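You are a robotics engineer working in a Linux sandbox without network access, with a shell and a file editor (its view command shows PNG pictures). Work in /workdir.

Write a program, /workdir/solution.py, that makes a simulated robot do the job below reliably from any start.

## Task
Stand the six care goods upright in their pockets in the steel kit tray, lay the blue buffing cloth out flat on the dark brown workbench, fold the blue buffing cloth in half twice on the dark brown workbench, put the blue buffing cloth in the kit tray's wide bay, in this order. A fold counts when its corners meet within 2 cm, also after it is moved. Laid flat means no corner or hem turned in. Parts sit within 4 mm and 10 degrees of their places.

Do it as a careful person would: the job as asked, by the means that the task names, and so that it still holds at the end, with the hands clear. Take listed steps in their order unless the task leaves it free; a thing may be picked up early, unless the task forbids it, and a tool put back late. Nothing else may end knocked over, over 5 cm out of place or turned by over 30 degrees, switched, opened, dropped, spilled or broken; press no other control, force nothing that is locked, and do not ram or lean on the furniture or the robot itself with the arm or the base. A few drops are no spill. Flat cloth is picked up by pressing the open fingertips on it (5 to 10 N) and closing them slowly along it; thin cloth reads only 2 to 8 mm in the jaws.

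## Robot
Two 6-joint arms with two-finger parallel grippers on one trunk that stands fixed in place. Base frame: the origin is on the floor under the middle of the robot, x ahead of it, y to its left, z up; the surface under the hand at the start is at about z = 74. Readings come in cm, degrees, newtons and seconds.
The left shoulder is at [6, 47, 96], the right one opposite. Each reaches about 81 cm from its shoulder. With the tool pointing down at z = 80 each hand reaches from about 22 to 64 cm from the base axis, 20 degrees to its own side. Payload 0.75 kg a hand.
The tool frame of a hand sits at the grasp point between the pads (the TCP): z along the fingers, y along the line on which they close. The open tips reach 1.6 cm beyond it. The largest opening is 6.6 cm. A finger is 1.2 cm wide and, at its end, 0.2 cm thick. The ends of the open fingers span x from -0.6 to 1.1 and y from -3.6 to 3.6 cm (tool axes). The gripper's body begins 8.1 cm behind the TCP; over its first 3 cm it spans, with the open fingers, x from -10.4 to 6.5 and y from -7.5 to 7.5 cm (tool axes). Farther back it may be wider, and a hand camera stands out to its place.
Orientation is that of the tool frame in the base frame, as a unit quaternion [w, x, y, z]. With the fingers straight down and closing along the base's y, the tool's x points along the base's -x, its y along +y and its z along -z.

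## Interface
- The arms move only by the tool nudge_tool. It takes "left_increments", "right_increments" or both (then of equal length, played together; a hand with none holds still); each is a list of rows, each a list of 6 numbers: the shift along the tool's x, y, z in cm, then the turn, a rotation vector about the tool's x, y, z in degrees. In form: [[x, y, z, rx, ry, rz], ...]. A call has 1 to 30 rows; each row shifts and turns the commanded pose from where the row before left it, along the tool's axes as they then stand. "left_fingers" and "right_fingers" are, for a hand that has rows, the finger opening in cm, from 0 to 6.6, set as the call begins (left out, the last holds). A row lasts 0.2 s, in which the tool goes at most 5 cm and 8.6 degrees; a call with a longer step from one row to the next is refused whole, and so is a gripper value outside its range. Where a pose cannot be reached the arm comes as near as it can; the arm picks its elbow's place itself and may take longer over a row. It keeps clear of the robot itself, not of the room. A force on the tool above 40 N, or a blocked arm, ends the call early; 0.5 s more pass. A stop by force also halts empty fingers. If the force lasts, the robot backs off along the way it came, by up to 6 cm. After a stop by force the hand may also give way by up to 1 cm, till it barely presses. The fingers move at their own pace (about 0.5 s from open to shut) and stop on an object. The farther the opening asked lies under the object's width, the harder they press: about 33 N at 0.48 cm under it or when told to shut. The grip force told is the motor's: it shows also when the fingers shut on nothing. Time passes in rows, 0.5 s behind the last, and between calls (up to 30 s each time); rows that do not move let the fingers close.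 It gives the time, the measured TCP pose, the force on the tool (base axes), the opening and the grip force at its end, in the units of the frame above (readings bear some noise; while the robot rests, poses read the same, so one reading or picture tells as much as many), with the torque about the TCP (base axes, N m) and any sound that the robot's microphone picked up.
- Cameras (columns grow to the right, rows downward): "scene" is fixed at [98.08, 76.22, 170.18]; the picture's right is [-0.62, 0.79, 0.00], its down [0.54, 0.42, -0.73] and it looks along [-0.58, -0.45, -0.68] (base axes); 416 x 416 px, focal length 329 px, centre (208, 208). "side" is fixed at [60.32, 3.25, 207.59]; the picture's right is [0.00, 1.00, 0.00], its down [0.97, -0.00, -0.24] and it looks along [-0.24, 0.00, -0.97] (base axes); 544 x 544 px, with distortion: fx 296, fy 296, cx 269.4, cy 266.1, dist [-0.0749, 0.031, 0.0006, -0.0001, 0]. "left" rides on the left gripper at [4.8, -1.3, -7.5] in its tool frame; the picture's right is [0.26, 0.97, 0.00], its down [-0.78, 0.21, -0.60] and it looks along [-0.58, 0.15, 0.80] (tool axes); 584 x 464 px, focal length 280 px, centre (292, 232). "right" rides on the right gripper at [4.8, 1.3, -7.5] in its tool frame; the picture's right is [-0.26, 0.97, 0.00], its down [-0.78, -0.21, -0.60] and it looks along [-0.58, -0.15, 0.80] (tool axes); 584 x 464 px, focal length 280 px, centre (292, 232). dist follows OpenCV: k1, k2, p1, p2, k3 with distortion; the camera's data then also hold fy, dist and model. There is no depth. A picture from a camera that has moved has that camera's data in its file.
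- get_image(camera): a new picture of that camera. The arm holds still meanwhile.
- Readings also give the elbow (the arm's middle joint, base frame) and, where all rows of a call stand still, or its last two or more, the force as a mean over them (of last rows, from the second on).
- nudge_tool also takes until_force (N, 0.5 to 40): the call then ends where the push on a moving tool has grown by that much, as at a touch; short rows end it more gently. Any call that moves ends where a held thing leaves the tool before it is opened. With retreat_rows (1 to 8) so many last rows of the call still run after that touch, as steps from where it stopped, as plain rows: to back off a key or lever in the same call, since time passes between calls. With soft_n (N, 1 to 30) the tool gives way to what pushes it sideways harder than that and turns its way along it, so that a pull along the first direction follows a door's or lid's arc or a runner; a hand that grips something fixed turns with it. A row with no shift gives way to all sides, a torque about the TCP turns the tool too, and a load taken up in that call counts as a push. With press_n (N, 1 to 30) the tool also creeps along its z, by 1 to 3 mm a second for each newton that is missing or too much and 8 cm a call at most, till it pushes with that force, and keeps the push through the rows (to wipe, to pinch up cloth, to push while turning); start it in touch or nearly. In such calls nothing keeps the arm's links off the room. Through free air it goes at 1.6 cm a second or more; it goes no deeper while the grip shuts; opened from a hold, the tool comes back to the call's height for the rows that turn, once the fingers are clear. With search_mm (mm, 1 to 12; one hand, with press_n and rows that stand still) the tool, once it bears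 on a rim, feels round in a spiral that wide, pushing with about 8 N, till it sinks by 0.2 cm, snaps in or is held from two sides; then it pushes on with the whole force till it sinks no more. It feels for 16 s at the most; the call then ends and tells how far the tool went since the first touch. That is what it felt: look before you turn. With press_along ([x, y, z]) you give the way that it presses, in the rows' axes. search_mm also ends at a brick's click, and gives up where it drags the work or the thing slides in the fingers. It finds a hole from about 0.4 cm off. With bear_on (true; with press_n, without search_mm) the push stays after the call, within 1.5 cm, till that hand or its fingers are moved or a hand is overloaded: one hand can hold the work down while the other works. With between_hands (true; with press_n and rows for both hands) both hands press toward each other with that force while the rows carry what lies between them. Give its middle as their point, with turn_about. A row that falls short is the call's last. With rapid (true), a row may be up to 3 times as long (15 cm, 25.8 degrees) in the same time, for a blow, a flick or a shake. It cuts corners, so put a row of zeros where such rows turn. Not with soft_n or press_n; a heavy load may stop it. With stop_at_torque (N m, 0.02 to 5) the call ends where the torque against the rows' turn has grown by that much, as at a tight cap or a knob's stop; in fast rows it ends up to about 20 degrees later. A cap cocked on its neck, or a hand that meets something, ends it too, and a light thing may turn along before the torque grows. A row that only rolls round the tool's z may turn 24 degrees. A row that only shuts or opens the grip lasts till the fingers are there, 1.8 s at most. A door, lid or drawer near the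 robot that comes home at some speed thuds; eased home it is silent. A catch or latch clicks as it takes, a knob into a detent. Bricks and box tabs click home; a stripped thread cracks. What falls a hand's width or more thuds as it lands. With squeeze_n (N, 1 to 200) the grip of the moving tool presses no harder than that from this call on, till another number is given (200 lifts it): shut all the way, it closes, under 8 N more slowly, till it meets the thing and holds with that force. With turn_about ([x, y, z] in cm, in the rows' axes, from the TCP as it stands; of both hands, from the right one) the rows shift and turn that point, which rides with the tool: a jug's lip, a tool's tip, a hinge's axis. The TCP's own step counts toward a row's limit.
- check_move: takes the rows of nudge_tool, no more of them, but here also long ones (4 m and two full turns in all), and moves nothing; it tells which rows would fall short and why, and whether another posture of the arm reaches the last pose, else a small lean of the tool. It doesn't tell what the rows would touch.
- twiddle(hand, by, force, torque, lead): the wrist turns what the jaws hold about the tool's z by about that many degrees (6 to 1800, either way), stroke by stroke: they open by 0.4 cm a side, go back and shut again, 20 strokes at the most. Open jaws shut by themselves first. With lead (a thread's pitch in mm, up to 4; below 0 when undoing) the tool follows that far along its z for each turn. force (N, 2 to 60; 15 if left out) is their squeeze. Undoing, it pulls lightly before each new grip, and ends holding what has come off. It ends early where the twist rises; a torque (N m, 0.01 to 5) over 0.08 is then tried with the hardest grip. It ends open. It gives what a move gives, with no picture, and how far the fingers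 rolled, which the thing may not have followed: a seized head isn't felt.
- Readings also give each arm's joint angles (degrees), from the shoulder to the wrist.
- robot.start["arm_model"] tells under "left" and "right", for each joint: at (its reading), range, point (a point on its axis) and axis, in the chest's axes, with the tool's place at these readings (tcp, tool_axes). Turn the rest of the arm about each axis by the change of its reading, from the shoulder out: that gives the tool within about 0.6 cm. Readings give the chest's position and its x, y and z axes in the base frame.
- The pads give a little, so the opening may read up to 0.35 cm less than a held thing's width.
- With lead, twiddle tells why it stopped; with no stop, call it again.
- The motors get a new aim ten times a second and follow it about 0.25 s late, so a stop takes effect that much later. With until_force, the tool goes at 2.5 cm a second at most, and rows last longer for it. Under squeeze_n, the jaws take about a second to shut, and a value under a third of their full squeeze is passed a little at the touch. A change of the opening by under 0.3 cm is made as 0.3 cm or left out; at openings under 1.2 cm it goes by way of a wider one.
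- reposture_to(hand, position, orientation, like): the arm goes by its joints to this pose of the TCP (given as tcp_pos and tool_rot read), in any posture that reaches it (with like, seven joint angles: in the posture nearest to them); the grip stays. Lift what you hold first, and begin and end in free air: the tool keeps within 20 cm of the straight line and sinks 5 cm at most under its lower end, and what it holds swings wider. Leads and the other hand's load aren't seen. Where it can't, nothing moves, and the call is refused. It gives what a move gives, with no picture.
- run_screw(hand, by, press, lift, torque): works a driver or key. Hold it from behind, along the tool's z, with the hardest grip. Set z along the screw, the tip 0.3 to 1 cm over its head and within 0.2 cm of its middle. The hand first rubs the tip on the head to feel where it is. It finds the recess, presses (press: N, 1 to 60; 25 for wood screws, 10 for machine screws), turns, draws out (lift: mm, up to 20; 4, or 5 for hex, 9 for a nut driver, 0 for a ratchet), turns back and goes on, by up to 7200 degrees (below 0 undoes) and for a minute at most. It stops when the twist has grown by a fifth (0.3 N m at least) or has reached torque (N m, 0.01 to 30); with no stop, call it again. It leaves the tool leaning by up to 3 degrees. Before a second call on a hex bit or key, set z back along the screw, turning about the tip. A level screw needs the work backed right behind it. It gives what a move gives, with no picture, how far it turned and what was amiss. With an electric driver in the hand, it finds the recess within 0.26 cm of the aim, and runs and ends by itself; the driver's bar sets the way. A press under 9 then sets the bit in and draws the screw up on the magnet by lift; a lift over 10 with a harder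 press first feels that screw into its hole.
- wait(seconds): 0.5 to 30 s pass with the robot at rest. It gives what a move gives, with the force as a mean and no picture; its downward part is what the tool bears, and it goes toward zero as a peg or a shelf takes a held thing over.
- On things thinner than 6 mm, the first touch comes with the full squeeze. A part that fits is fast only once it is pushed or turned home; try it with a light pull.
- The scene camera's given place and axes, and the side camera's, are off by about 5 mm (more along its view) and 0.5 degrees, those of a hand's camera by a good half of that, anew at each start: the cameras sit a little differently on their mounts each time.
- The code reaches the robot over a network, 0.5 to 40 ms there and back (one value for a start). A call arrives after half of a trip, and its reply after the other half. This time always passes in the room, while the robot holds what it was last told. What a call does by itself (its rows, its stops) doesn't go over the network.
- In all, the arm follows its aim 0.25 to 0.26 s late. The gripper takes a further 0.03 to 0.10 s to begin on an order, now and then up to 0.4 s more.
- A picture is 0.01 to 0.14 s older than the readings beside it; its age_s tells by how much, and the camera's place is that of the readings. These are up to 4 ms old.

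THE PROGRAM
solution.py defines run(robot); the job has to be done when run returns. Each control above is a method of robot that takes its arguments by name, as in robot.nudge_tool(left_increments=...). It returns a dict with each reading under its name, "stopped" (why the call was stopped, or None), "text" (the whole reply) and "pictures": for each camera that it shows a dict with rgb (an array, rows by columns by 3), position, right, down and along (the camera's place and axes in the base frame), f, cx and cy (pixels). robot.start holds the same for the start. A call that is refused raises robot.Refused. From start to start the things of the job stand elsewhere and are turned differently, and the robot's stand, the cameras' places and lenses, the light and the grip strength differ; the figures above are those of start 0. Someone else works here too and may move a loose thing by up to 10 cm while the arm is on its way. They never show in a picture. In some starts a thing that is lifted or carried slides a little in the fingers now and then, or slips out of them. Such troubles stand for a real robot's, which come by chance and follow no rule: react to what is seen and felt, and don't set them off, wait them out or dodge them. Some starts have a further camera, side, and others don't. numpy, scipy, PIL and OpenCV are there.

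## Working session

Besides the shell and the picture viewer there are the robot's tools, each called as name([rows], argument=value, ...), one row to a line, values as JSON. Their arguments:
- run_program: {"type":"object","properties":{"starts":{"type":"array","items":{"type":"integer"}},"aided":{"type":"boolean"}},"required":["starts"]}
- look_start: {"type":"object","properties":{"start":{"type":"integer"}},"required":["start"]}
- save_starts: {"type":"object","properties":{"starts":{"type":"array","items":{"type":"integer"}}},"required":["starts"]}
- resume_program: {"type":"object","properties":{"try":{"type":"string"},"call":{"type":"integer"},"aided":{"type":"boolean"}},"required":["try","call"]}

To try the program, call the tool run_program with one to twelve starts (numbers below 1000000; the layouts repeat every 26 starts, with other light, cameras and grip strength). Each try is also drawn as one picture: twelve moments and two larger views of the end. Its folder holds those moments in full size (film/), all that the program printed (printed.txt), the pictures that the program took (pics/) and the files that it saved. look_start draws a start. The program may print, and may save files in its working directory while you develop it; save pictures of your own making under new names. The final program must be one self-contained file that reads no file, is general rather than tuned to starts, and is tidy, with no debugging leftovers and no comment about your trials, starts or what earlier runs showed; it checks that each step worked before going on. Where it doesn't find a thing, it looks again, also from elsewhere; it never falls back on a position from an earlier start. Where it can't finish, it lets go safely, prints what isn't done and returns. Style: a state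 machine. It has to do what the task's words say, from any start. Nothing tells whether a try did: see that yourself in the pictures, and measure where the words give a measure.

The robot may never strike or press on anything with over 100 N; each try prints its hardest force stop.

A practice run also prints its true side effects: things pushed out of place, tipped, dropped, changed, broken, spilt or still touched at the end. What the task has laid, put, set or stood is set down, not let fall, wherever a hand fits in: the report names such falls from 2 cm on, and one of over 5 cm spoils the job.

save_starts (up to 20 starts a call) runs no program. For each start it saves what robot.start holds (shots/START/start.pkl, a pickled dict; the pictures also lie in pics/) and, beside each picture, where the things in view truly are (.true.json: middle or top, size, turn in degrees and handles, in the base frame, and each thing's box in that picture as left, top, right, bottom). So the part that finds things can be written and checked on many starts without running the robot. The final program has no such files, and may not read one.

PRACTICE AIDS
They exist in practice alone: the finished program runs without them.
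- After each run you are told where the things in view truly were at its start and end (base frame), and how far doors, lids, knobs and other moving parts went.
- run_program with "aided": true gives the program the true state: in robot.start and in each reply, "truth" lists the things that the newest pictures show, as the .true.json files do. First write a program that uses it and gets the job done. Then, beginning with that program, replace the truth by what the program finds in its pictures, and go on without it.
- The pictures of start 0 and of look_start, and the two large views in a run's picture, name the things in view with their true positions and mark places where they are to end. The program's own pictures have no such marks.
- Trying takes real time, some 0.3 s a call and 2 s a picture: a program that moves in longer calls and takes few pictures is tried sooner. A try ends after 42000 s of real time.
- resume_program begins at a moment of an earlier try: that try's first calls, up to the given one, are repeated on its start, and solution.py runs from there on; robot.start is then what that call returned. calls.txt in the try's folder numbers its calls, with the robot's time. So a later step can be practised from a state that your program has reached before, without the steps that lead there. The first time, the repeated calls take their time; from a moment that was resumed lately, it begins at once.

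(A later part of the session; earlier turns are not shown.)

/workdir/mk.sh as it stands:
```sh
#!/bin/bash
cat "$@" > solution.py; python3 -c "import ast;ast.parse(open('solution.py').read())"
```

```bash
cd /workdir && cat src/i_lay.py; cat exp/fly.py
```

```text
# ---------------------------------------------------------------- where and how to lay the cloth

def slant(arm, points, ahead=None):
    """Roughly the sine of the lean with which a hand reaches points on the bench, leaning outward or along `ahead`."""
    reach = points[..., :2] - arm.shoulder[:2]
    distance = np.linalg.norm(reach, axis=-1)
    along = distance if ahead is None else np.abs((reach * ahead[..., :2]).sum(-1))
    spare = 55.0 ** 2 - distance ** 2 + along ** 2
    return np.maximum(along - np.sqrt(np.abs(spare)) * np.sign(spare), 0) / 21.6


class Berths:
    """The places and headings at which a shape might be laid on the bench, each with its cost.

    In a berth's frame y runs along the shape, to the left, and the hands lay it along x, moving the `way` given by a sign."""

    def __init__(self, world, depth, length, hang, yaw=0.0):
        grid = np.meshgrid(np.arange(28, 62, 1.5), np.arange(-40, 36, 1.5), yaw + np.arange(-36, 37, 6.0), (1, -1), (7.5, 4.0))
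        self.x, self.y, self.yaw, self.way, self.drag = (values.ravel() for values in grid)
        self.world, self.depth, self.hang = world, depth, hang
        self.ahead = np.column_stack([np.cos(np.radians(self.yaw)), np.sin(np.radians(self.yaw))])
        self.left = self.ahead[:, ::-1] * (-1, 1)
        self.end = self.way * (depth / 2 - 1.6)
        self.start = self.end - self.way * (hang + self.drag)
        self.cost = ((self.yaw - yaw) / 40) ** 2 + (7.5 - self.drag) / 3
        across = np.linspace(-length / 2, length / 2, 9)
        room = np.min([on_chart(world.room, self.at(x, y)) for x in np.linspace(-depth / 2, depth / 2, 5) for y in across], 0)
        self.cost += 0.4 * over(4.0, room) ** 2 + 1e3 * (room < 0.8)
        self.keep_clear([self.start - 2 * self.way], across, 2.0)
        for place in world.cramped:
            self.cost += 2 * np.exp(-(np.hypot(self.x - place[0], self.y - place[1]) / 4) ** 2)

    def at(self, x, y):
        return np.column_stack([self.x, self.y]) + self.ahead * np.reshape(x, (-1, 1)) + self.left * np.reshape(y, (-1, 1))

    def keep_clear(self, xs, ys, margin):
        """Charge for points that come near to what stands on the bench."""
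        gap = np.min([on_chart(self.world.to_any, self.at(x, y)) for x in xs for y in ys], 0)
        self.cost += 0.5 * over(margin + 1.5, gap) ** 2 + 1e3 * (gap < margin - 1.5)

    def mind_bin(self, x, y):
        """Charge for a hand at a point whose body may come near to the bin."""
        self.cost += 0.25 * over(12.5, on_chart(self.world.to_bin, self.at(x, y))) ** 2

    def reach(self, arm, x, y, weight, ahead=None):
        """The cost of a hand's coming to a point."""
        points = self.at(x, y)
        sine = slant(arm, points, ahead)
        near = over(25.5, points[:, 0]) + over(26, np.linalg.norm(points - arm.shoulder[:2], axis=1))
        return weight * sine ** 2 + 100 * over(sine, 0.72) + near * min(weight, 4) / 4

    def carried_by(self, arms, span, weight):
        for arm in arms:
            y = arm.sign * span / 2
            self.cost += self.reach(arm, self.start, y, 1.0) + self.reach(arm, self.end, y, weight)
            self.mind_bin(self.end, y)

    def best(self, cost=0.0, count=14):
        """The cheapest berths that differ from each other."""
        cost = self.cost + cost
        for _ in range(count):
            i = cost.argmin()
            if cost[i] > 200:
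                return
            frame = Pose(vec(self.x[i], self.y[i], BENCH), about_z(self.yaw[i]))
            yield Lay(frame, self.way[i], self.start[i], self.end[i], self.hang, cost[i])
            near = np.hypot(self.x - self.x[i], self.y - self.y[i]) + np.abs(self.yaw - self.yaw[i]) / 4 < 2.9
            cost = np.where(near & (self.way == self.way[i]), np.inf, cost)


class Lay(collections.namedtuple("Lay", "frame way start end hang cost")):
    """The hanging cloth is lowered along a slope, so that its lower edge lands first and trails."""

    SHARES = (0.1, 0.25, 0.5, 0.75, 0.9, 1.0)

    def station(self, carry, x, height, span):
        spin = wrap(heading(self.frame.R[:, 1] if len(carry.arms) > 1 else self.way * self.frame.R[:, 0]) - heading(carry.line))
        return vec(*self.frame.apply((x, 0, height)), spin, span)

    def lifting(self, carry, span):
        start = self.station(carry, self.start, self.hang + 3.5, span)
        between = carry.station + (start - carry.station) * vec(0.25, 0.25, 0.7, 0.25, 0.0)
        return [carry.station + vec(0, 0, 4, 0, 0), between, start]

    def lowering(self, carry, span):
        return [self.station(carry, self.start + share * (self.end - self.start), 1.2 + (self.hang - 1.2) * (1 - share ** 1.3), span)
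                for share in self.SHARES]

    def ironing(self, carry, span):
        """For each hand, the pinch with which it lands, sweeping its corner out, and the one at which its parted fingers end."""
        strokes, ahead = [], self.way * self.frame.R[:, 0]
        station = self.lowering(carry, span)[-2]
        for held, tip in zip(carry.pinches, carry.tips(station)):
            outward, onward = (unit(tip - station[:3]), 2.3 * ahead) if len(carry.arms) > 1 else (ahead, 0)
            for roll in (0, 7, 14):
                landed = Pinch(held.world, held.arm, tip - SWEEP * outward + onward, held.yaw + station[3], roll=roll)
                parted = landed.shifted(SWEEP * outward + landed.sideways(outward) * SPREAD / 2 + 2.2 * ahead)
                if landed.joints is not None and parted.joints is not None:
                    break
            strokes.append((landed, parted))
        return strokes


def pinches_near(world, sheet, arm, place, hem):
    """The best few pinches near a place on the outline that have both fingertips on the cloth, with their costs.

    Fingers that close along the `hem` leave the least of it to turn over, and along the weave they hold best."""
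    centres = place + box_points(*[np.arange(-8, 8, 0.25)] * 2, (0,))
    distances, found = np.linalg.norm(centres - place, axis=1), {90: [], -90: []}
    for askew in np.arange(-90, 90, 22.5):
        closing = about_z(askew) @ hem
        inside = np.min([on_chart(sheet.depth, centres + side * closing) for side in (-SPREAD / 2 - 0.7, 0, SPREAD / 2 + 0.7)], 0)
        far = distances + 100 * (inside < 1.1)
        awkward = far.min() / 2 + abs(askew) / 60 + 2.2 * sheet.across_weave(place, closing)
        for facing in found:
            pinch = Pinch(world, arm, centres[far.argmin()], heading(closing) + facing)
            found[facing].append((pinch.cost + awkward, pinch))
    cost = lambda entry: entry[0]
    return sorted([entry for own in found.values() for entry in sorted(own, key=cost)[:2] if cost(entry) < 50], key=cost)


def pinch_pairs(options, count=8):
    """The best pairs of pinches, from two lists with costs, at which the arms keep clear of each other."""
    pairs = sorted(itertools.product(*options), key=lambda pair: pair[0][0] + pair[1][0])
    apart = lambda a, b: min(arms_apart({a.arm: first, b.arm: second}) for first, second in
                             ((a.joints, b.joints), (a.lookout_joints, b.joints), (a.joints, b.lookout_joints)))
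    return itertools.islice(((a, b) for (_, a), (_, b) in pairs if apart(a, b) > 2.5), count)


def continuous(pinches):
    """Whether a hand can slide from each of the pinches on to the next."""
    return all(pinch.joints is not None for pinch in pinches) and np.abs(np.diff([pinch.joints for pinch in pinches], axis=0)).max() < 8


def folding_pinches(world, arm, middle, frame):
    """The pinches, with their costs, that a hand can make at the middle of the flat cloth's short hem."""
    for inset in (2.0, 2.8, 1.4):
        pinches = [Pinch(world, arm, middle - inset * arm.sign * frame.R[:, 1], heading(frame.R[:, 0]) + facing, 25.0) for facing in (-90, 90)]
        if any(np.isfinite(pinch.cost) for pinch in pinches):
            break
    return [(pinch.cost, pinch) for pinch in pinches if np.isfinite(pinch.cost)]


def long_hems(sheet, shunned):
    """Pairs of the outline's tips that may end a long hem that lies on top, with how doubtful each is, the likeliest first."""
    found = []
    for a, b in itertools.combinations(sheet.tips(), 2):
        flaws = [tip.flaw + min(min(angle_between(leg, unit(other.place - tip.place)) for leg in tip.legs) / 30, 1)
                 for tip, other in ((a, b), (b, a))]
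        shortfall = LENGTH - norm(a.place - b.place)
        doubt = 0.6 * sum(flaws) + min(flaws) + max((shortfall / 4.5) ** 2, -shortfall) + 6 * (1 - sheet.alignment(a.place, b.place))
        repeated = shunned is not None and norm((a.place + b.place) / 2 - shunned) < 8
        found.append((doubt + 3 * repeated, a.place, b.place))
    return sorted(found, key=lambda entry: entry[0])


def far_ends(sheet):
    """The two points of the outline that are the farthest apart."""
    distances = spatial.distance.cdist(sheet.outline, sheet.outline)
    return [sheet.outline[i] for i in np.unravel_index(distances.argmax(), distances.shape)]


Spreading = collections.namedtuple("Spreading", "ends carry lay least most turned")


def plan_spreading(world, arms, sheet, ends, is_hem, turn_over=False):
    """How to take the cloth at two ends, stretch it and lay it down again, or None.

    Held by a diagonal, its other two corners then show. Held by a long hem it lies flat, if it keeps the same face up;
    if it is turned over, the held hem stays folded back."""
    berths = Berths(world, WIDTH, LENGTH, 26.0) if is_hem else Berths(world, 23.5, 47.0, 22.0)
    berths.carried_by(arms, 31.5 if is_hem else 39.0, 3.0)
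    if is_hem:
        berths.cost += sum(berths.reach(arm, 0, arm.sign * 17.4, 6.0, berths.left) for arm in arms)
        berths.mind_bin(0, -17.4)
    else:
        berths.cost += np.min([berths.reach(arm, -berths.way * 9.5, arm.sign * 5, 4.0) for arm in arms], 0)
    foldable = lambda lay: not is_hem or all(folding_pinches(world, arm, lay.frame.apply((0, arm.sign * y, 0)), lay.frame)
                                             for arm in arms for y in (LENGTH / 2 - 1, LENGTH / 2 + 1))
    for ends in sorted((ends, ends[::-1]), key=lambda pair: sum(norm(end - arm.shoulder) ** 2 for end, arm in zip(pair, arms))):
        hem = unit(ends[0] - ends[1])
        leading = np.sign((ends[0] - sheet.outline.mean(0)) @ np.cross(hem, UP)) * (-1 if turn_over else 1)
        for pinches in pinch_pairs([pinches_near(world, sheet, arm, end, hem) for arm, end in zip(arms, ends)]):
            carry = Carry(pinches)
            least, most = (carry.station[4] - 5.0, LENGTH - 5.5) if is_hem else (max(carry.station[4] - 5.0, 24.0), 43.0)
            lays = berths.best(1e3 * (berths.way != leading), 40) if is_hem else berths.best(7.0 * (berths.way < 0), 16)
            for lay in itertools.islice(filter(foldable, lays), 12):
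                if all(pinch.joints is not None for stroke in lay.ironing(carry, most - 3) for pinch in stroke if is_hem) \
                        and all(carry.passable(world, lay.lifting(carry, least) + lay.lowering(carry, span)) for span in (least, most)):
                    return Spreading(ends, carry, lay, least, most, turn_over)
    return None


class Drawing:
    """Plans how one hand draws the cloth out long across the bench."""

    def __init__(self, world, arms):
        self.world, self.arms = world, arms
        self.berths = berths = Berths(world, 40.0, 22.0, 35.0, 90.0)
        berths.cost += sum(berths.reach(arm, 19 * arm.sign, 0, 4.0) for arm in arms)
        berths.mind_bin(-19, 0)

    def lay_for(self, carry):
        berths, arm = self.berths, carry.arms[0]
        cost = berths.reach(arm, berths.start, 0, 1.0) + berths.reach(arm, berths.end, 0, 6.0, berths.left)
        spin = wrap(berths.yaw + 90 * (berths.way - 1) - heading(carry.line))
        return next((lay for lay in berths.best(cost + np.abs(spin) / 120, 8)
                     if carry.passable(self.world, high_lifting(carry, lay) + lay.lowering(carry, 0))), None)

    def hold_for(self, sheet, places):
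        """The first of the places near which a hand can take the cloth, and the carry that does; or None."""
        for place in places:
            near = sheet.outline[np.linalg.norm(sheet.outline - place, axis=1) < 10]
            inward = unit((near - place).sum(0) + sheet.outline.mean(0) - place + vec(0.01, 0, 0))
            for arm in sorted(self.arms, key=lambda arm: norm(place - arm.shoulder)):
                for _, pinch in pinches_near(self.world, sheet, arm, place, inward)[:3]:
                    carry = Carry([pinch], pinch.point + 20 * inward)
                    if self.lay_for(carry):
                        return place, carry
        return None


def high_lifting(carry, lay):
    """Stations that lift the cloth straight up before they take it anywhere."""
    start = lay.station(carry, lay.start, lay.hang + 3, 0)
    return [vec(*carry.station[:2], BENCH + lay.hang + 8, 0, 0), start + vec(0, 0, 5, 0, 0), start]


def face_grips(world, arms, corner, inward, side, sizes, askews):
    """The face grips at a corner that the first of the arms has reach and room for, each with its joints when it is in."""
    arm = arms[0]
    for askew, stroker, facing in itertools.product(askews, arms, (90 * arm.sign, -90 * arm.sign)):
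        grip = FaceGrip(world, arm, stroker, corner, inward, side, *sizes, facing, askew)
        joints = grip.joints_when_in()
        if joints is not None:
            yield grip, joints


def folding_over(grip, corner):
    """The poses that roll a strip's gripped end over and draw it onto the corner at the other end, and those that leave it.

    The hand stays so low that the cloth to either side of it stands up instead of flopping over."""
    along = unit(corner - grip.corner)
    side = unit(grip.side - along * (grip.side @ along))
    half = norm(corner - grip.corner) / 2
    crease, run = corner - grip.inset * side - half * along, half - grip.depth + V.get("over", 0.2)
    stations = ((-0.9, 3.6, 38), (-0.76, 5.2, 5), (-0.46, 5.5, -25), (0, 5.0, -22), (0.44, 4.7, -22), (0.82, 3.7, -22), (0.97, 2.6, -27), (1, 1.2, -40))
    beyond = crease + (run + 3.3) * along
    return ([grip.pose(crease + share * run * along + height * UP, roll) for share, height, roll in stations],
            [grip.pose(beyond + 2.8 * UP, -28), grip.pose(beyond + 10 * UP, -10)])


def plan_second_fold(world, arm, corners, side):
    """The grip with which the right hand folds a strip from one open corner onto the other, or None."""
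    for grip, joints in face_grips(world, [arm], corners[0], unit(corners[1] - corners[0]), side, (V.get('inset2', 7.6), 1.7, 3.3), (0, 10, -10)):
        if passage(world, joints, [[pose] for pose in itertools.chain([grip.shut()], *folding_over(grip, corners[1]))]):
            return grip
    return None


def plan_first_fold(world, arms, sheet):
    """How to take the flat cloth by the middles of its short hems and lay it down as a strip, or None.

    A corner with one white hem curls most readily. The half that has it on the right goes beneath, so that it ends on top, in view."""
    left, right = arms
    frame = sheet.rectangle()[0]
    middles = [(sheet.corner(1, arm.sign)[0] + sheet.corner(-1, arm.sign)[0]) / 2 for arm in arms]
    options = [folding_pinches(world, arm, middle, frame) for arm, middle in zip(arms, middles)]
    berths = Berths(world, WIDTH / 2, LENGTH, 14.5)
    berths.carried_by(arms, LENGTH - 4, 6.0)
    end, hem = LENGTH / 2, -berths.way * WIDTH / 4
    wrist = lambda arm, x, y: np.linalg.norm(berths.at(x, y) - arm.shoulder[:2], axis=1)
    berths.cost += 0.15 * over(wrist(right, 0, end + 8.5), 55.5) ** 2 + 0.15 * over(wrist(right, 0, -end - 17), 53) ** 2
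    berths.cost += 0.05 * over(wrist(left, hem * 0.3, end + 13), 52) ** 2 + berths.reach(left, hem * 0.3, end - 1.4, 3.0, berths.left)
    berths.cost += 3 * (berths.drag < 7)
    way = V.get('way') or np.sign(sheet.middle_line(0) * sheet.middle_line(1))
    for sign, offset in ((1, 0.3 * hem), (-1, 0 * hem)):
        berths.keep_clear([offset + x for x in (-6.5, 2, 10.4)], (sign * (end + 10), sign * (end + 15.5)), 1.5)
    for way, plan_on, pinches in itertools.product((way, -way), (plan_stowing_cloth, plan_dragging), pinch_pairs(options, 2)):
        carry = Carry(pinches)
        for lay in berths.best(1e3 * (berths.way != way), 20):
            side = -lay.way * lay.frame.R[:, 0]
            corners = [lay.frame.apply((0, y, 0)) + side * WIDTH / 4 for y in (-end, end)]
            span = carry.station[4]
            if carry.passable(world, lay.lifting(carry, span) + lay.lowering(carry, span)) \
                    and plan_second_fold(world, right, corners, side) \
                    and plan_on(world, arms, corners[1], -lay.frame.R[:, 1], side):
                return middles, carry, lay
    return None


Stowing = collections.namedtuple("Stowing", "spin carrying laying leaving")


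def stowing(grip, way, roll):
    """The poses that carry the folded cloth to the tray's bay, lay it in and leave it.

    The far end lands first and trails. At the last the hand swerves, so that the loose corners trail too and cannot tuck under."""
    tray = grip.world.tray
    spin = wrap(heading(way * tray.R[:, 1]) - heading(grip.inward))
    inward, side = about_z(spin) @ grip.inward, about_z(spin) @ grip.side
    hem = tray.apply((BAY, 0, FLOOR)) - 8.7 * inward + (7.3 - grip.inset) * side
    at = lambda behind, aside, height, lean=roll: grip.pose(hem + (grip.depth + behind) * inward + aside * side + height * UP, lean, spin)
    stations = ((21, -3.6, 21), (19, -3.0, 18.7), (15, -1.6, 15.5), (11, -0.2, 12), (6.5, 1.4, 8.3), (3, 2.1, 5), (1.2, 1.5, 3.2), (0.3, 0.6, 2), (0, 0, 1.3))
    high = grip.hem + 30 * UP + 8 * grip.way
    across = flat(at(*stations[0]).apply(FINGERTIP) - high)
    carrying = [grip.pose(grip.hem + 6 * UP + 4 * grip.way, 45), grip.pose(grip.hem + 15 * UP + 7 * grip.way, 35)]
    carrying += [grip.pose(high + share * across, 35, share * spin) for share in np.linspace(0, 1, 7)]
    return Stowing(spin, carrying, [at(*station) for station in stations], [at(-1.5, 0, 3), at(-2.6, 0, 5.5, 0.8 * roll), at(-2.6, 0, 12, 0.3 * roll)])


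def plan_stowing_cloth(world, arms, corner, inward, side, inset=5.5):
    """The left hand's grip on the folded cloth and how it takes it to the bay, or None."""
    for grip, joints in face_grips(world, arms, corner, inward, side, (inset, 2.1, 2.6), (0, 12)):
        for roll, way in itertools.product((35, 27, 19), sorted((1, -1), key=lambda way: -way * world.tray.R[:, 1] @ inward)):
            plan = stowing(grip, way, roll)
            if passage(world, joints, [[pose] for pose in [grip.shut()] + plan.carrying + plan.laying + plan.leaving], 0.1, 1.4):
                P('  way', way, 'roll', roll)
                return grip, plan
    return None


def plan_dragging(world, arms, corner, inward, side):
    """How a hand, bearing on the folded cloth's middle, slides it to where it can be taken: the pinches on the way, or None."""
    arm_of = lambda along, across: along * QUARTER[1] / 2 * inward + across * QUARTER[0] / 2 * side
    middle, (left, right) = corner + arm_of(1, -1), arms
    berths = Berths(world, *QUARTER, 0.0)
    turns = wrap(berths.yaw - 90 - heading(inward))
    wrist = np.linalg.norm(berths.at(0, QUARTER[1] / 2 + 14) - left.shoulder[:2], axis=1)
    berths.keep_clear((-9, 0, 9), QUARTER[1] / 2 + vec(10, 15.5), 2.0)
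    cost = 0.1 * over(wrist, 50) ** 2 + 0.1 * over(30, wrist) ** 2 + berths.reach(right, 0, -3, 6.0) + 1e3 * (berths.way < 0)
    for lay in berths.best(cost + np.hypot(berths.x - middle[0], berths.y - middle[1]) / 10 + np.abs(turns) / 60, 20):
        shift, spin = lay.frame.p - middle, wrap(heading(-lay.frame.R[:, 1]) - heading(inward))
        shares = np.linspace(0, 1, int(max(norm(shift), abs(spin) / 6)) + 3)
        swept = [middle + share * shift + about_z(share * spin) @ arm_of(*signs) for share in shares for signs in itertools.product((-1, 0, 1), repeat=2)]
        room = on_chart(world.room, np.array(swept))
        if room.min() >= min(room[:9].min(), 1.0) - 0.4 \
                and plan_stowing_cloth(world, arms, lay.frame.p + about_z(spin) @ (corner - middle), about_z(spin) @ inward, about_z(spin) @ side):
            for arm, yaw in itertools.product((right, left), heading(inward) + vec(0, 180, 90, -90)):
                pinches = [Pinch(world, arm, middle + share * shift, yaw + share * spin) for share in shares]
                if continuous(pinches) and np.isfinite(pinches[0].cost):
                    return pinches
    return None

def fold_again(self):
    sheet, arm, body = self.sheet, self.right, self.body
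    frame = sheet.rectangle()[0]
    far = np.sign(frame.R[:, 0] @ self.open_side)
    side, corners = far * frame.R[:, 0], [sheet.corner(far, left)[0] for left in (-1, 1)]
    grip = plan_second_fold(self.world, arm, corners, side)
    P('FOLD2', corners[0][:2], corners[1][:2], grip.facing, grip.askew, grip.stroke.lean)
    target = corners[1], -grip.inward, side
    view, shift = self.hands.glance(sheet, arm, *target); LOG[-1]['tag'] = 'before'
    grip = self.hands.take_by_faces(sheet, grip, 0.12)
    laying, leaving = folding_over(grip, corners[1] + shift)
    def see(tag):
        CLOTH(tag, grip); LOG[-1].update(tag='fly '+tag, target=(corners[1]+shift,-grip.inward,side)); P('  tip', (arm.tool.apply(FINGERTIP)-grip.hem)@np.array([grip.inward,grip.side,UP]).T)
    back=-2.4*grip.inward
    body.move(arm, laying[:-3]+[p.shifted(back) for p in laying[-3:]], 2.0, free=False); see('short')
    tip=laying[-1].apply(FINGERTIP)
    body.move(arm, [grip.pose(tip+back,-55)], 2.0, free=False); see('flat')
    body.move(arm, [grip.pose(tip+back,-20)], 2.0, free=False); see('steep')
    body.move(arm, laying[-2:], 1.0, free=False); see('home')
    self.hands.lay_down(arm, laying[-1:], leaving)
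    self.hands.look_from(arm, view.q); LOG[-1]['tag'] = 'after'
    CLOTH('free', grip)
    raise SystemExit
ClothJob.fold_again=fold_again
_main=main
def main(robot):
    try: _main(robot)
    except SystemExit: pass
```

```bash
cd /workdir && cat src/dev3.py; cat fy.py; sed -n 1,60p src/j_job.py
```

```text
import pickle, time
LOG=[]; OUT=open('out.txt','w'); T0=time.time(); WHY=collections.Counter()
np.set_printoptions(linewidth=200,suppress=True,precision=2,legacy='1.25')
class Spy:
    def __init__(s,r): s.r=r; s.start=r.start; s.Refused=r.Refused; s.clock=r.start.get('clock',0); s.truth=r.start.get('truth'); s.n=0; s.last=r.start; s.aided='truth' in r.start; SPY.append(s)
    def __getattr__(s,name):
        def call(**k):
            try: r=getattr(s.r,name)(**k)
            except s.Refused as e: P('REFUSED',name,str(e)[:200]); s.n+=1; raise
            s.n+=1; s.clock=r.get('clock',s.clock); s.truth=r.get('truth',s.truth); s.aided|='truth' in r
            if 'clock' in r: s.last=r
            extra={k:v for k,v in r.items() if k not in ('text','pictures','truth','stopped','clock','chest position','chest axes') and not k.startswith(('left_','right_')) and 'joints allow' not in k and 'stops so far' not in k}
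            if extra and name!='get_image': P('EXTRA',name,str(extra)[:400])
            if r.get('stopped'): P('STOPPED',name,r['stopped'])
            return r
        return call
V={}; SPY=[]; JOBS=[]; GAUGE=[np.zeros(3)]
def P(*a): print('[%d %.0fs]'%(SPY[0].n,SPY[0].clock),*a,file=OUT,flush=True)
def true(name): return [t for t in (SPY[0].truth or []) if name in t['name']]
def CLOTH(tag,grip=None):
    if not SPY[0].aided: return
    cams=JOBS[0].body.fixed_cameras
    if grip is not None: JOBS[0].body.look(grip.arm); LOG[-1]['tag']=tag; cams=[None]+cams
    if tag=='decide': cams=[None]+cams
    TRUTH.clear()
    for cam in cams:
        if cam: SPY[0].get_image(camera=cam)
        if true('blue'): break
    else: return P('TRUE',tag,'not seen')
    t=true('blue')[0]; tr=true('steel kit tray')
    if tr: GAUGE[0]=flat(JOBS[0].world.tray.p-tr[0]['centre'])
    c=np.array(t['own_corners'])+GAUGE[0]; d=np.sort(spatial.distance.pdist(c)); h=np.sort(spatial.distance.pdist(c[:,:2]))
    TRUTH[:]=[d,t]
    if tag in('down','FINAL','hang'):
        l=JOBS[0].world.tray.local(c); P('TRUE',tag,'x',(l[:,0]-BAY).round(1),'y',l[:,1].round(1),'z',(c[:,2]-FLOOR).round(1),'top',t['top_z'],'max %.1f'%d[-1])
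    elif grip is None: P('TRUE',tag,'open',t['lies_open'],'top',t['top_z'],(c-BENCH*UP).round(1).tolist(),'gaps',d.round(1),'level %.1f'%h[-1])
    else: P('TRUE',tag,'in',((c-grip.hem)@grip.inward).round(1),'side',((c-grip.hem)@grip.side).round(1),'z',(c[:,2]-BENCH).round(1),'top',t['top_z'],'max %.1f'%d[-1])
VIEWS=[]; TRUTH=[]; OPT=eval('dict(%s)'%open('/workdir/opts.txt').read())
def EXTRA(job,point,tag='bay',ds=(26,30,34),clear=87):
    a=job.left; qs=list(itertools.islice(a.viewpoints(point,ds,clear),24)); got=qs[:1]
    while qs and len(got)<3: got.append(max(qs,key=lambda q:min(norm(a.camera_at(q)[0].p-a.camera_at(g)[0].p) for g in got)))
    for q in got: job.body.travel(a,q,fingers=OPEN); job.body.look(a); LOG[-1]['tag']=tag
_decide=ClothJob.decide
def decide(s):
    r=_decide(s); P('VERDICT',r.__name__)
    if OPT.get('spots') and s.done>1:
        f,size=s.sheet.rectangle()
        if s.done==2:
            for a in s.arms:
                q=next(a.viewpoints(f.apply((0,a.sign*13,0.5)),(24,28,32),81),None); s.body.park(s.body.other(a))
                if q is not None: s.body.travel(a,q,fingers=OPEN); s.body.look(a); LOG[-1]['tag']='strip'
        else: s.body.park(s.right); EXTRA(s,f.p+UP,'quarter',(22,26,30),82)
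    if TRUTH and OPT.get('gate'):
        d,t=TRUTH
        if r.__name__=='fold_again' and d[1]>2.3: P('GATE strip'); s.done=0; r=s.spread
        if r.__name__=='stow' and d[-1]>3.2: P('GATE quarter'); s.done=0; r=s.pull
    return None if OPT.get('once') and r.__name__ in('spread','pull') and s.attempts['first fold'] else r
ClothJob.decide=decide
_add=Sheet.add
def add(s,v):
    if not s.sharpness.any(): VIEWS.clear()
    VIEWS.append(v); _add(s,v)
Sheet.add=add
def SHOW(job):
    sheet=job.sheet; im=np.zeros(BENCH_CHART.shape+(3,),np.uint8); best=np.zeros(BENCH_CHART.shape)
    for v in VIEWS:
        s=sharpness(v,CLOTH_POINTS); b=s>best; im[b]=sample(v.rgb,v.project(CLOTH_POINTS))[b]; best[b]=s[b]
    im=(255*(im/255.)**0.7).astype(np.uint8)
    for t in sheet.tips(): cv2.circle(im,tuple(np.round(BENCH_CHART.cells(t.place)).astype(int).tolist()),4,(255,0,0),1)
    im=cv2.getRectSubPix(im,(260,300),tuple(map(float,BENCH_CHART.cells(sheet.outline.mean(0))))).transpose(1,0,2)[::-1,::-1]
    cv2.imwrite('sheet_%04d.jpg'%SPY[0].n,np.ascontiguousarray(im[:,:,::-1])); P('  views',len(VIEWS))
_look=Body.look
def look(self,arm):
    v=_look(self,arm); v.n=SPY[0].n
    LOG.append(dict(n=SPY[0].n,side=arm.side,q=arm.q.copy(),pose=(v.pose.p,v.pose.R),mount=(arm.mount.p,arm.mount.R),opening=arm.opening,truth=SPY[0].truth,errors=arm.errors.copy(),tint=v.bench_tint))
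    return v
Body.look=look
def dump(**k): pickle.dump(dict(log=LOG,start={a:b for a,b in SPY[0].start.items() if a!='pictures'},**k),open('log.pkl','wb'))
def bare_view(v):
    for k in ('smooth','shade','tint','tint_bounds','rgb'): v.__dict__.pop(k,None)
    v.likenesses={}; return v
class Saver(pickle.Pickler):
    def persistent_id(s,o):
        if isinstance(o,type) and globals().get(o.__name__) is o and o.__module__==Pose.__module__: return ('cls',o.__name__)
        if isinstance(o,Spy): return ('robot',)
        if isinstance(o,Kind): return ('kind',o.name)
        if isinstance(o,np.ndarray) and o.shape[:2]==(464,584) and o.dtype==np.float32: return ('none',)
class Loader(pickle.Unpickler):
    def persistent_load(s,p): return None if p[0]=='none' else globals()[p[1]] if p[0]=='cls' else SPY[0] if p[0]=='robot' else KINDS[p[1]]
def mark(r): return [r['clock']]+list(r['left_tcp_pos'])+list(r['right_tcp_pos'])
def keep(job,state):
    import gzip
    with gzip.open('ck_%d.pkz'%SPY[0].n,'wb',1) as f:
        pickle.dump(dict(n=SPY[0].n,mark=mark(SPY[0].last),state=state),f); Saver(f).dump(job)
    P('KEPT',state)
def opener(f):
    import gzip
    return gzip.open(f,'rb') if f.endswith('z') else open(f,'rb')
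def revive():
    import glob
    m=np.array(mark(SPY[0].start)); best=[]
    for f in glob.glob('/workdir/runs/*/ck_*.pk?'):
        h=pickle.load(opener(f)); d=np.abs(np.array(h['mark'])-m); best.append((d[0]*0.05+d[1:].sum(),f))
    d,f=min(best,key=lambda b:(round(b[0],2),[-ord(c) for c in b[1]]))
    with opener(f) as fh: h=pickle.load(fh); job=Loader(fh).load()
    (job.world.__dict__).setdefault('cramped',[]); job.__dict__.setdefault('holds',[]); hasattr(job,'hands') and (job.hands.__dict__.setdefault('calibration',job.job.calibration), job.hands.__dict__.setdefault('blanks',{}), job.hands.__dict__.setdefault('pinches',{}), job.__dict__.setdefault('missed',False), job.__dict__.setdefault('swept',{}), job.sheet and job.sheet.__dict__.setdefault('height',0.2)); SPY[0].n=h['n']; P('REVIVED',f,'%.2f'%d,h['state']); job.body.note(SPY[0].start)
    if d>1.0:
        for arm in job.body.arms: job.body.synchronise(arm)
    return job,h['state']
KEEP={'chart_bench','fold_once','fold_again','stow','spread','groom','pull'}
def drive(job,state):
    while state:
        if state.__name__ in KEEP: keep(job,state.__name__)
        if state.__name__ in('spread','pull','turn_over') and time.time()-T0>OPT.get('real',1e9): return P('TIME')
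        if state.__name__=='choose' and (not OPT.get('goods',1) or OPT.get('goods')=='auto' and job.world.tray.p[1]>39): return
        if state.__name__ in OPT.get('stop',()): return
        WHY.clear(); t=time.time()
        try: state=state()
        except Exception as trouble:
            import traceback; P('TROUBLE',state.__name__,trouble if isinstance(trouble,Trouble) else 'Error '+traceback.format_exc()); state=job.recover(state)
        if WHY: P('  why',dict(WHY))
Machine.run=drive
def variant():
    L=open('/workdir/variants.txt').read().strip().split('\n'); open('/workdir/variants.txt','w').write('\n'.join(L[1:]+L[:1])); P('VARIANT',L[0]); return eval('dict(%s)'%L[0])
def main(robot):
    if robot.start['clock']<1:
        job=Job(robot); JOBS.append(job); job.run(job.wake); state='finish'
    else:
        job,state=revive(); JOBS.append(job); V.update(variant())
        for k in V:
            if k.isupper() and len(k)>1: setattr(FaceGrip,k,V[k])
    if isinstance(job,Job):
        job=ClothJob(job); state='chart_bench'
    job.run(getattr(job,V.get('state',state))); g=job.job; g.run(g.survey); g.run(g.withdraw); P('END',job.done,g.undone(),dict(job.attempts))
def run(robot):
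    robot=Spy(robot)
    try: main(robot)
    except Exception:
        import traceback; P(traceback.format_exc()); print('EXC')
    P('real',time.time()-T0)
    dump()
exec(open('sh.py').read())
ims=[]
for r in sys.argv[1:]:
  for d in sorted(glob.glob('runs/%s*'%r)):
    d=d[5:]; L,vs=hand_views(d,lambda e:e.get('tag','').startswith(('fly','after')))
    for v in vs:
        if 'target' in v.e: c,inward,side=v.e['target']; tip=on_bench(v.tool.apply(FINGERTIP))
        A=np.array([np.cross(-inward,UP),-inward]); pts=tip+0.7*UP+np.stack(np.meshgrid(np.linspace(6,-10,320),np.linspace(8,-14,440),indexing='ij'),-1)@A
        im=(255*(sample(v.rgb,v.project(pts))/255.)**0.8).astype(np.uint8); px=lambda x:tuple((((6,8)-(x-tip)@A.T)[::-1]*20).astype(int).tolist())
        cv2.circle(im,px(tip),3,(255,0,0),1); cv2.circle(im,px(v.pose.p),3,(0,255,0),1); cv2.line(im,px(c),px(c-14*side),(255,255,0))
        cv2.putText(im,'%s@%d %s'%(d.replace('_start','.'),v.n,v.e['tag']),(2,12),0,0.42,(255,255,0)); ims.append(im)
save('a.jpg',grid(ims,int(os.environ.get('N',3))))
def P(*a): print(*a)
for r in sys.argv[1:]:
  for d in sorted(glob.glob('runs/%s*'%r)):
    for v in hand_views(d[5:],lambda e:e.get('tag','').startswith('fly'))[1]: print(v.n,shortfall(v,v.tool.apply(FINGERTIP),-v.e['target'][1],v.e.get('white',(False,True))))


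# ---------------------------------------------------------------- the job

# x, y, z, heading of the camera, lean
SURVEY_POSES = ((42, 20, 106, -25, 20), (40, 50, 106, 10, 20), (40, 8, 108, -90, 10), (34, 8, 108, -150, -15))
MORE_SURVEY_POSES = ((50, 35, 104, 0, 10), (36, 50, 106, -90, 0), (40, 20, 106, 90, 0), (36, 30, 106, 180, -10))
RIGHT_POSES = ((40, -12, 104, 45, 0), (36, -25, 102, -40, -10), (40, -14, 102, 140, 0), (44, -4, 100, 30, 30),
               (34, -18, 106, -110, 0))


class Machine:
    """A state machine. Each state is a method that returns the next one; after trouble, `recover` names it."""

    def __init__(self):
        self.attempts = collections.Counter()

    def run(self, state):
        while state:
            try:
                state = state()
            except Exception as trouble:
                print("Trouble in step '%s': %s" % (state.__name__, trouble))
                state = self.recover(state)

    def attempt(self, what, limit):
        """Count a try at something; false once it has been tried too often."""
        self.attempts[what] += 1
        return self.attempts[what] <= limit


class Job(Machine):
    """Gets to know the bench and the arms, and stands the goods in their pockets."""

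    def __init__(self, robot):
        super().__init__()
        self.body = Body(robot)
        self.left, self.right = self.body.arms
        self.calibration = self.world = self.grain = self.blank = None
        self.transfer = self.held = None

    def visit(self, arm, poses):
        """Look from those of the poses, all high above the bench, that are in reach."""
        views = []
        for x, y, z, yaw, lean in poses:
            q = arm.joints_for(Pose([x, y, z], pointing_down(yaw, lean)), np.zeros(6))
            if q is not None:
                self.body.travel(arm, q, fingers=OPEN)
                views.append(self.body.look(arm))
        return views

    # getting to know the bench and the arms

    def wake(self):
        for arm in self.body.arms:
            self.body.synchronise(arm)
        return self.find_tray

    @staticmethod
    def calibrated(arm):
```

```bash
cd /workdir && ls -d runs/* 2>/dev/null | tail -3; ls; cat variants.txt; cat ed.py
```

```text
runs/183_start113
runs/183_start116
runs/184_start113
allsim.sh
an.py
av.py
ba.py
bak
bay.py
bv.py
cl.sh
curl.py
cv.py
cz.py
cz2.py
cz3.py
dg.py
dry.py
ed.py
exp
f1.py
f1s.py
f2s.py
fit1.py
fit2.py
fit3.py
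fit4.py
fl.py
flats.py
fy.py
lay.py
look.sh
mk.sh
mkstate.py
mkv.py
mont.py
mouth.py
multi.sh
mv.py
o.sh
off.py
ofl.py
opts.txt
out.txt
pdiag.py
pics
plan_test.py
runs
sc.py
sc2.py
sh.py
shots
show.sh
sidecrop.py
sim.py
sm.sh
solution.py
src
ss.py
st.py
start0
strip.py
sv.py
t.py
t1.py
t2.py
t3.py
t4.py
t5.py
t6.py
t_17.py
t_c.py
t_g.py
t_h.py
t_p.py
t_w.py
tc.py
tl.py
tsheet.py
tv.py
two.py
v
variants.txt
wv.py
z.py
zm.py
zv.py
x=0def sub(f,a,b,n=1):
    f=f if '.' in f else __import__('glob').glob('/workdir/src/%s_*.py'%f)[0]
    s=open(f).read(); assert a in s,(f,a); open(f,'w').write(s.replace(a,b) if n==0 else s.replace(a,b,n))
def between(f,a,b,new):
    f=f if '.' in f else __import__('glob').glob('/workdir/src/%s_*.py'%f)[0]
    s=open(f).read(); i=s.index(a); j=s.index(b,i) if b else len(s); open(f,'w').write(s[:i]+new+s[j:])
```

```bash
cd /workdir && ./mk.sh src/[a-k]_*.py src/dev3.py >/dev/null 2>&1; python3 fy.py 184_ 2>&1 | tail -12; cat sh.py; grep -n "TRUE\|tip" runs/184_start113/out.txt | tail -20
```

```text
  held hem 2.0 beneath 3.9 0599999766669996650000000000000000000000000
232 1.9057788991094875
  held hem 1.9 beneath 3.7 5999986555599954500000000000000000000000000
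234 1.785994621701048
  held hem 2.6 beneath 4.1 8634999999976679775000000000000000000000000
236 1.4711164992216959
  held hem 3.0 beneath 0.5 0012201300000000000000000000000000000000000
238 -2.4721464612890536
exec(open('an.py').read())
import re,gzip
def P(*a): pass
WHY=collections.Counter()
class Loader(pickle.Unpickler):
    def persistent_load(s,p): return None if p[0] in('none','robot') else globals()[p[1]] if p[0]=='cls' else KINDS[p[1]]
def job_of(f):
    with (gzip.open(f) if f.endswith('z') else open(f,'rb')) as fh: pickle.load(fh); return Loader(fh).load()
def world_of(d): return job_of(sorted(glob.glob('runs/%s/ck_*.pkz'%d),key=os.path.getmtime)[-1]).world
def sheets(d,want=lambda n,true:True):
    world=world_of(d); true=None; ns=[e['n'] for e in pickle.load(open(f'runs/{d}/log.pkl','rb'))['log']]
    for l in open('runs/%s/out.txt'%d,errors='ignore'):
        m=re.match(r'\[(\d+) .*TRUE decide open (\S+) top (\S+) (\[\[.*\]\])',l)
        if m: true=(float(m[2]),float(m[3]),np.array(eval(m[4]))+BENCH*UP)
        m=re.match(r'\[(\d+) .* views (\d+)',l)
        if m and want(int(m[1]),true):
            s=Sheet(world); s.n=int(m[1]); s.true=true; s.run=d; own=[n for n in ns if n<=s.n][-int(m[2]):]; s.views=hand_views(d,lambda e:e['n'] in own)[1]
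            for v in s.views: s.add(v)
            yield s
def mosaic(sheet,r=27,k=1.3,lines=(),text=''):
    im=np.zeros(BENCH_CHART.shape+(3,),np.uint8); best=np.zeros(BENCH_CHART.shape)
    for v in sheet.views:
        s=sharpness(v,CLOTH_POINTS); b=s>best; im[b]=sample(v.rgb,v.project(CLOTH_POINTS))[b]; best[b]=s[b]
    im=(255*(im/255.)**0.7).astype(np.uint8); px=lambda p:tuple(np.round(BENCH_CHART.cells(p)).astype(int).tolist())
    for t in sheet.tips(): cv2.circle(im,px(t.place),4,(255,0,0),1)
    if sheet.true:
        for c in sheet.true[2]: cv2.circle(im,px(c),1,(255,255,0),2)
    for i,(a,b) in enumerate(lines): cv2.line(im,px(a),px(b),((0,255,0),(255,0,255))[i>0],1)
    im=cv2.getRectSubPix(im,(int(r*8),int(r*10)),tuple(map(float,BENCH_CHART.cells(sheet.rectangle()[0].p)))).transpose(1,0,2)[::-1,::-1]
    im=cv2.resize(np.ascontiguousarray(im),None,fx=k,fy=k); cv2.putText(im,'%s/%d %s'%(sheet.run.replace('_start','.'),sheet.n,text),(2,12),0,0.42,(255,255,0)); return im
8:[225 412s] TRUE arch in [39.2 39.8  0.4 -0.2] side [7.7 5.1 6.2 5. ] z [0.2 0.3 0.1 0.1] top 75.9 max 40.0
12:[230 418s] TRUE shut 0.23 in [39.2 39.8  0.6  0. ] side [7.7 5.1 6.8 4.3] z [0.2 0.3 0.1 0.1] top 76.6 max 39.8
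13:[232 424s] TRUE short in [39.2 40.1 37.  29.8] side [ 7.7  5.5  7.6 -2.1] z [0.2 0.4 2.6 1.1] top 76.9 max 13.5
14:[232 424s]   tip [35.46  0.05  1.46]
15:[234 425s] TRUE flat in [39.3 40.2 36.8 30.4] side [ 8.2  6.   7.9 -2. ] z [0.2 0.4 3.2 0.9] top 77.2 max 13.5
16:[234 425s]   tip [35.85  0.31  1.5 ]
17:[236 426s] TRUE steep in [39.3 40.2 37.7 30.1] side [ 8.2  6.   7.8 -2. ] z [0.2 0.4 1.9 0.6] top 77.2 max 13.7
18:[236 426s]   tip [35.62  0.41  1.54]
19:[238 428s] TRUE home in [39.6 40.6 39.7 32.7] side [ 8.3  6.2  7.6 -2.2] z [0.2 0.3 2.6 0.6] top 76.9 max 12.6
20:[238 428s]   tip [38.12  0.13  1.55]
21:[244 436s] TRUE free in [39.6 40.6 40.4 32.4] side [ 8.3  6.3  7.9 -2.5] z [0.3 0.2 0.6 0.7] top 76.4 max 13.1
```

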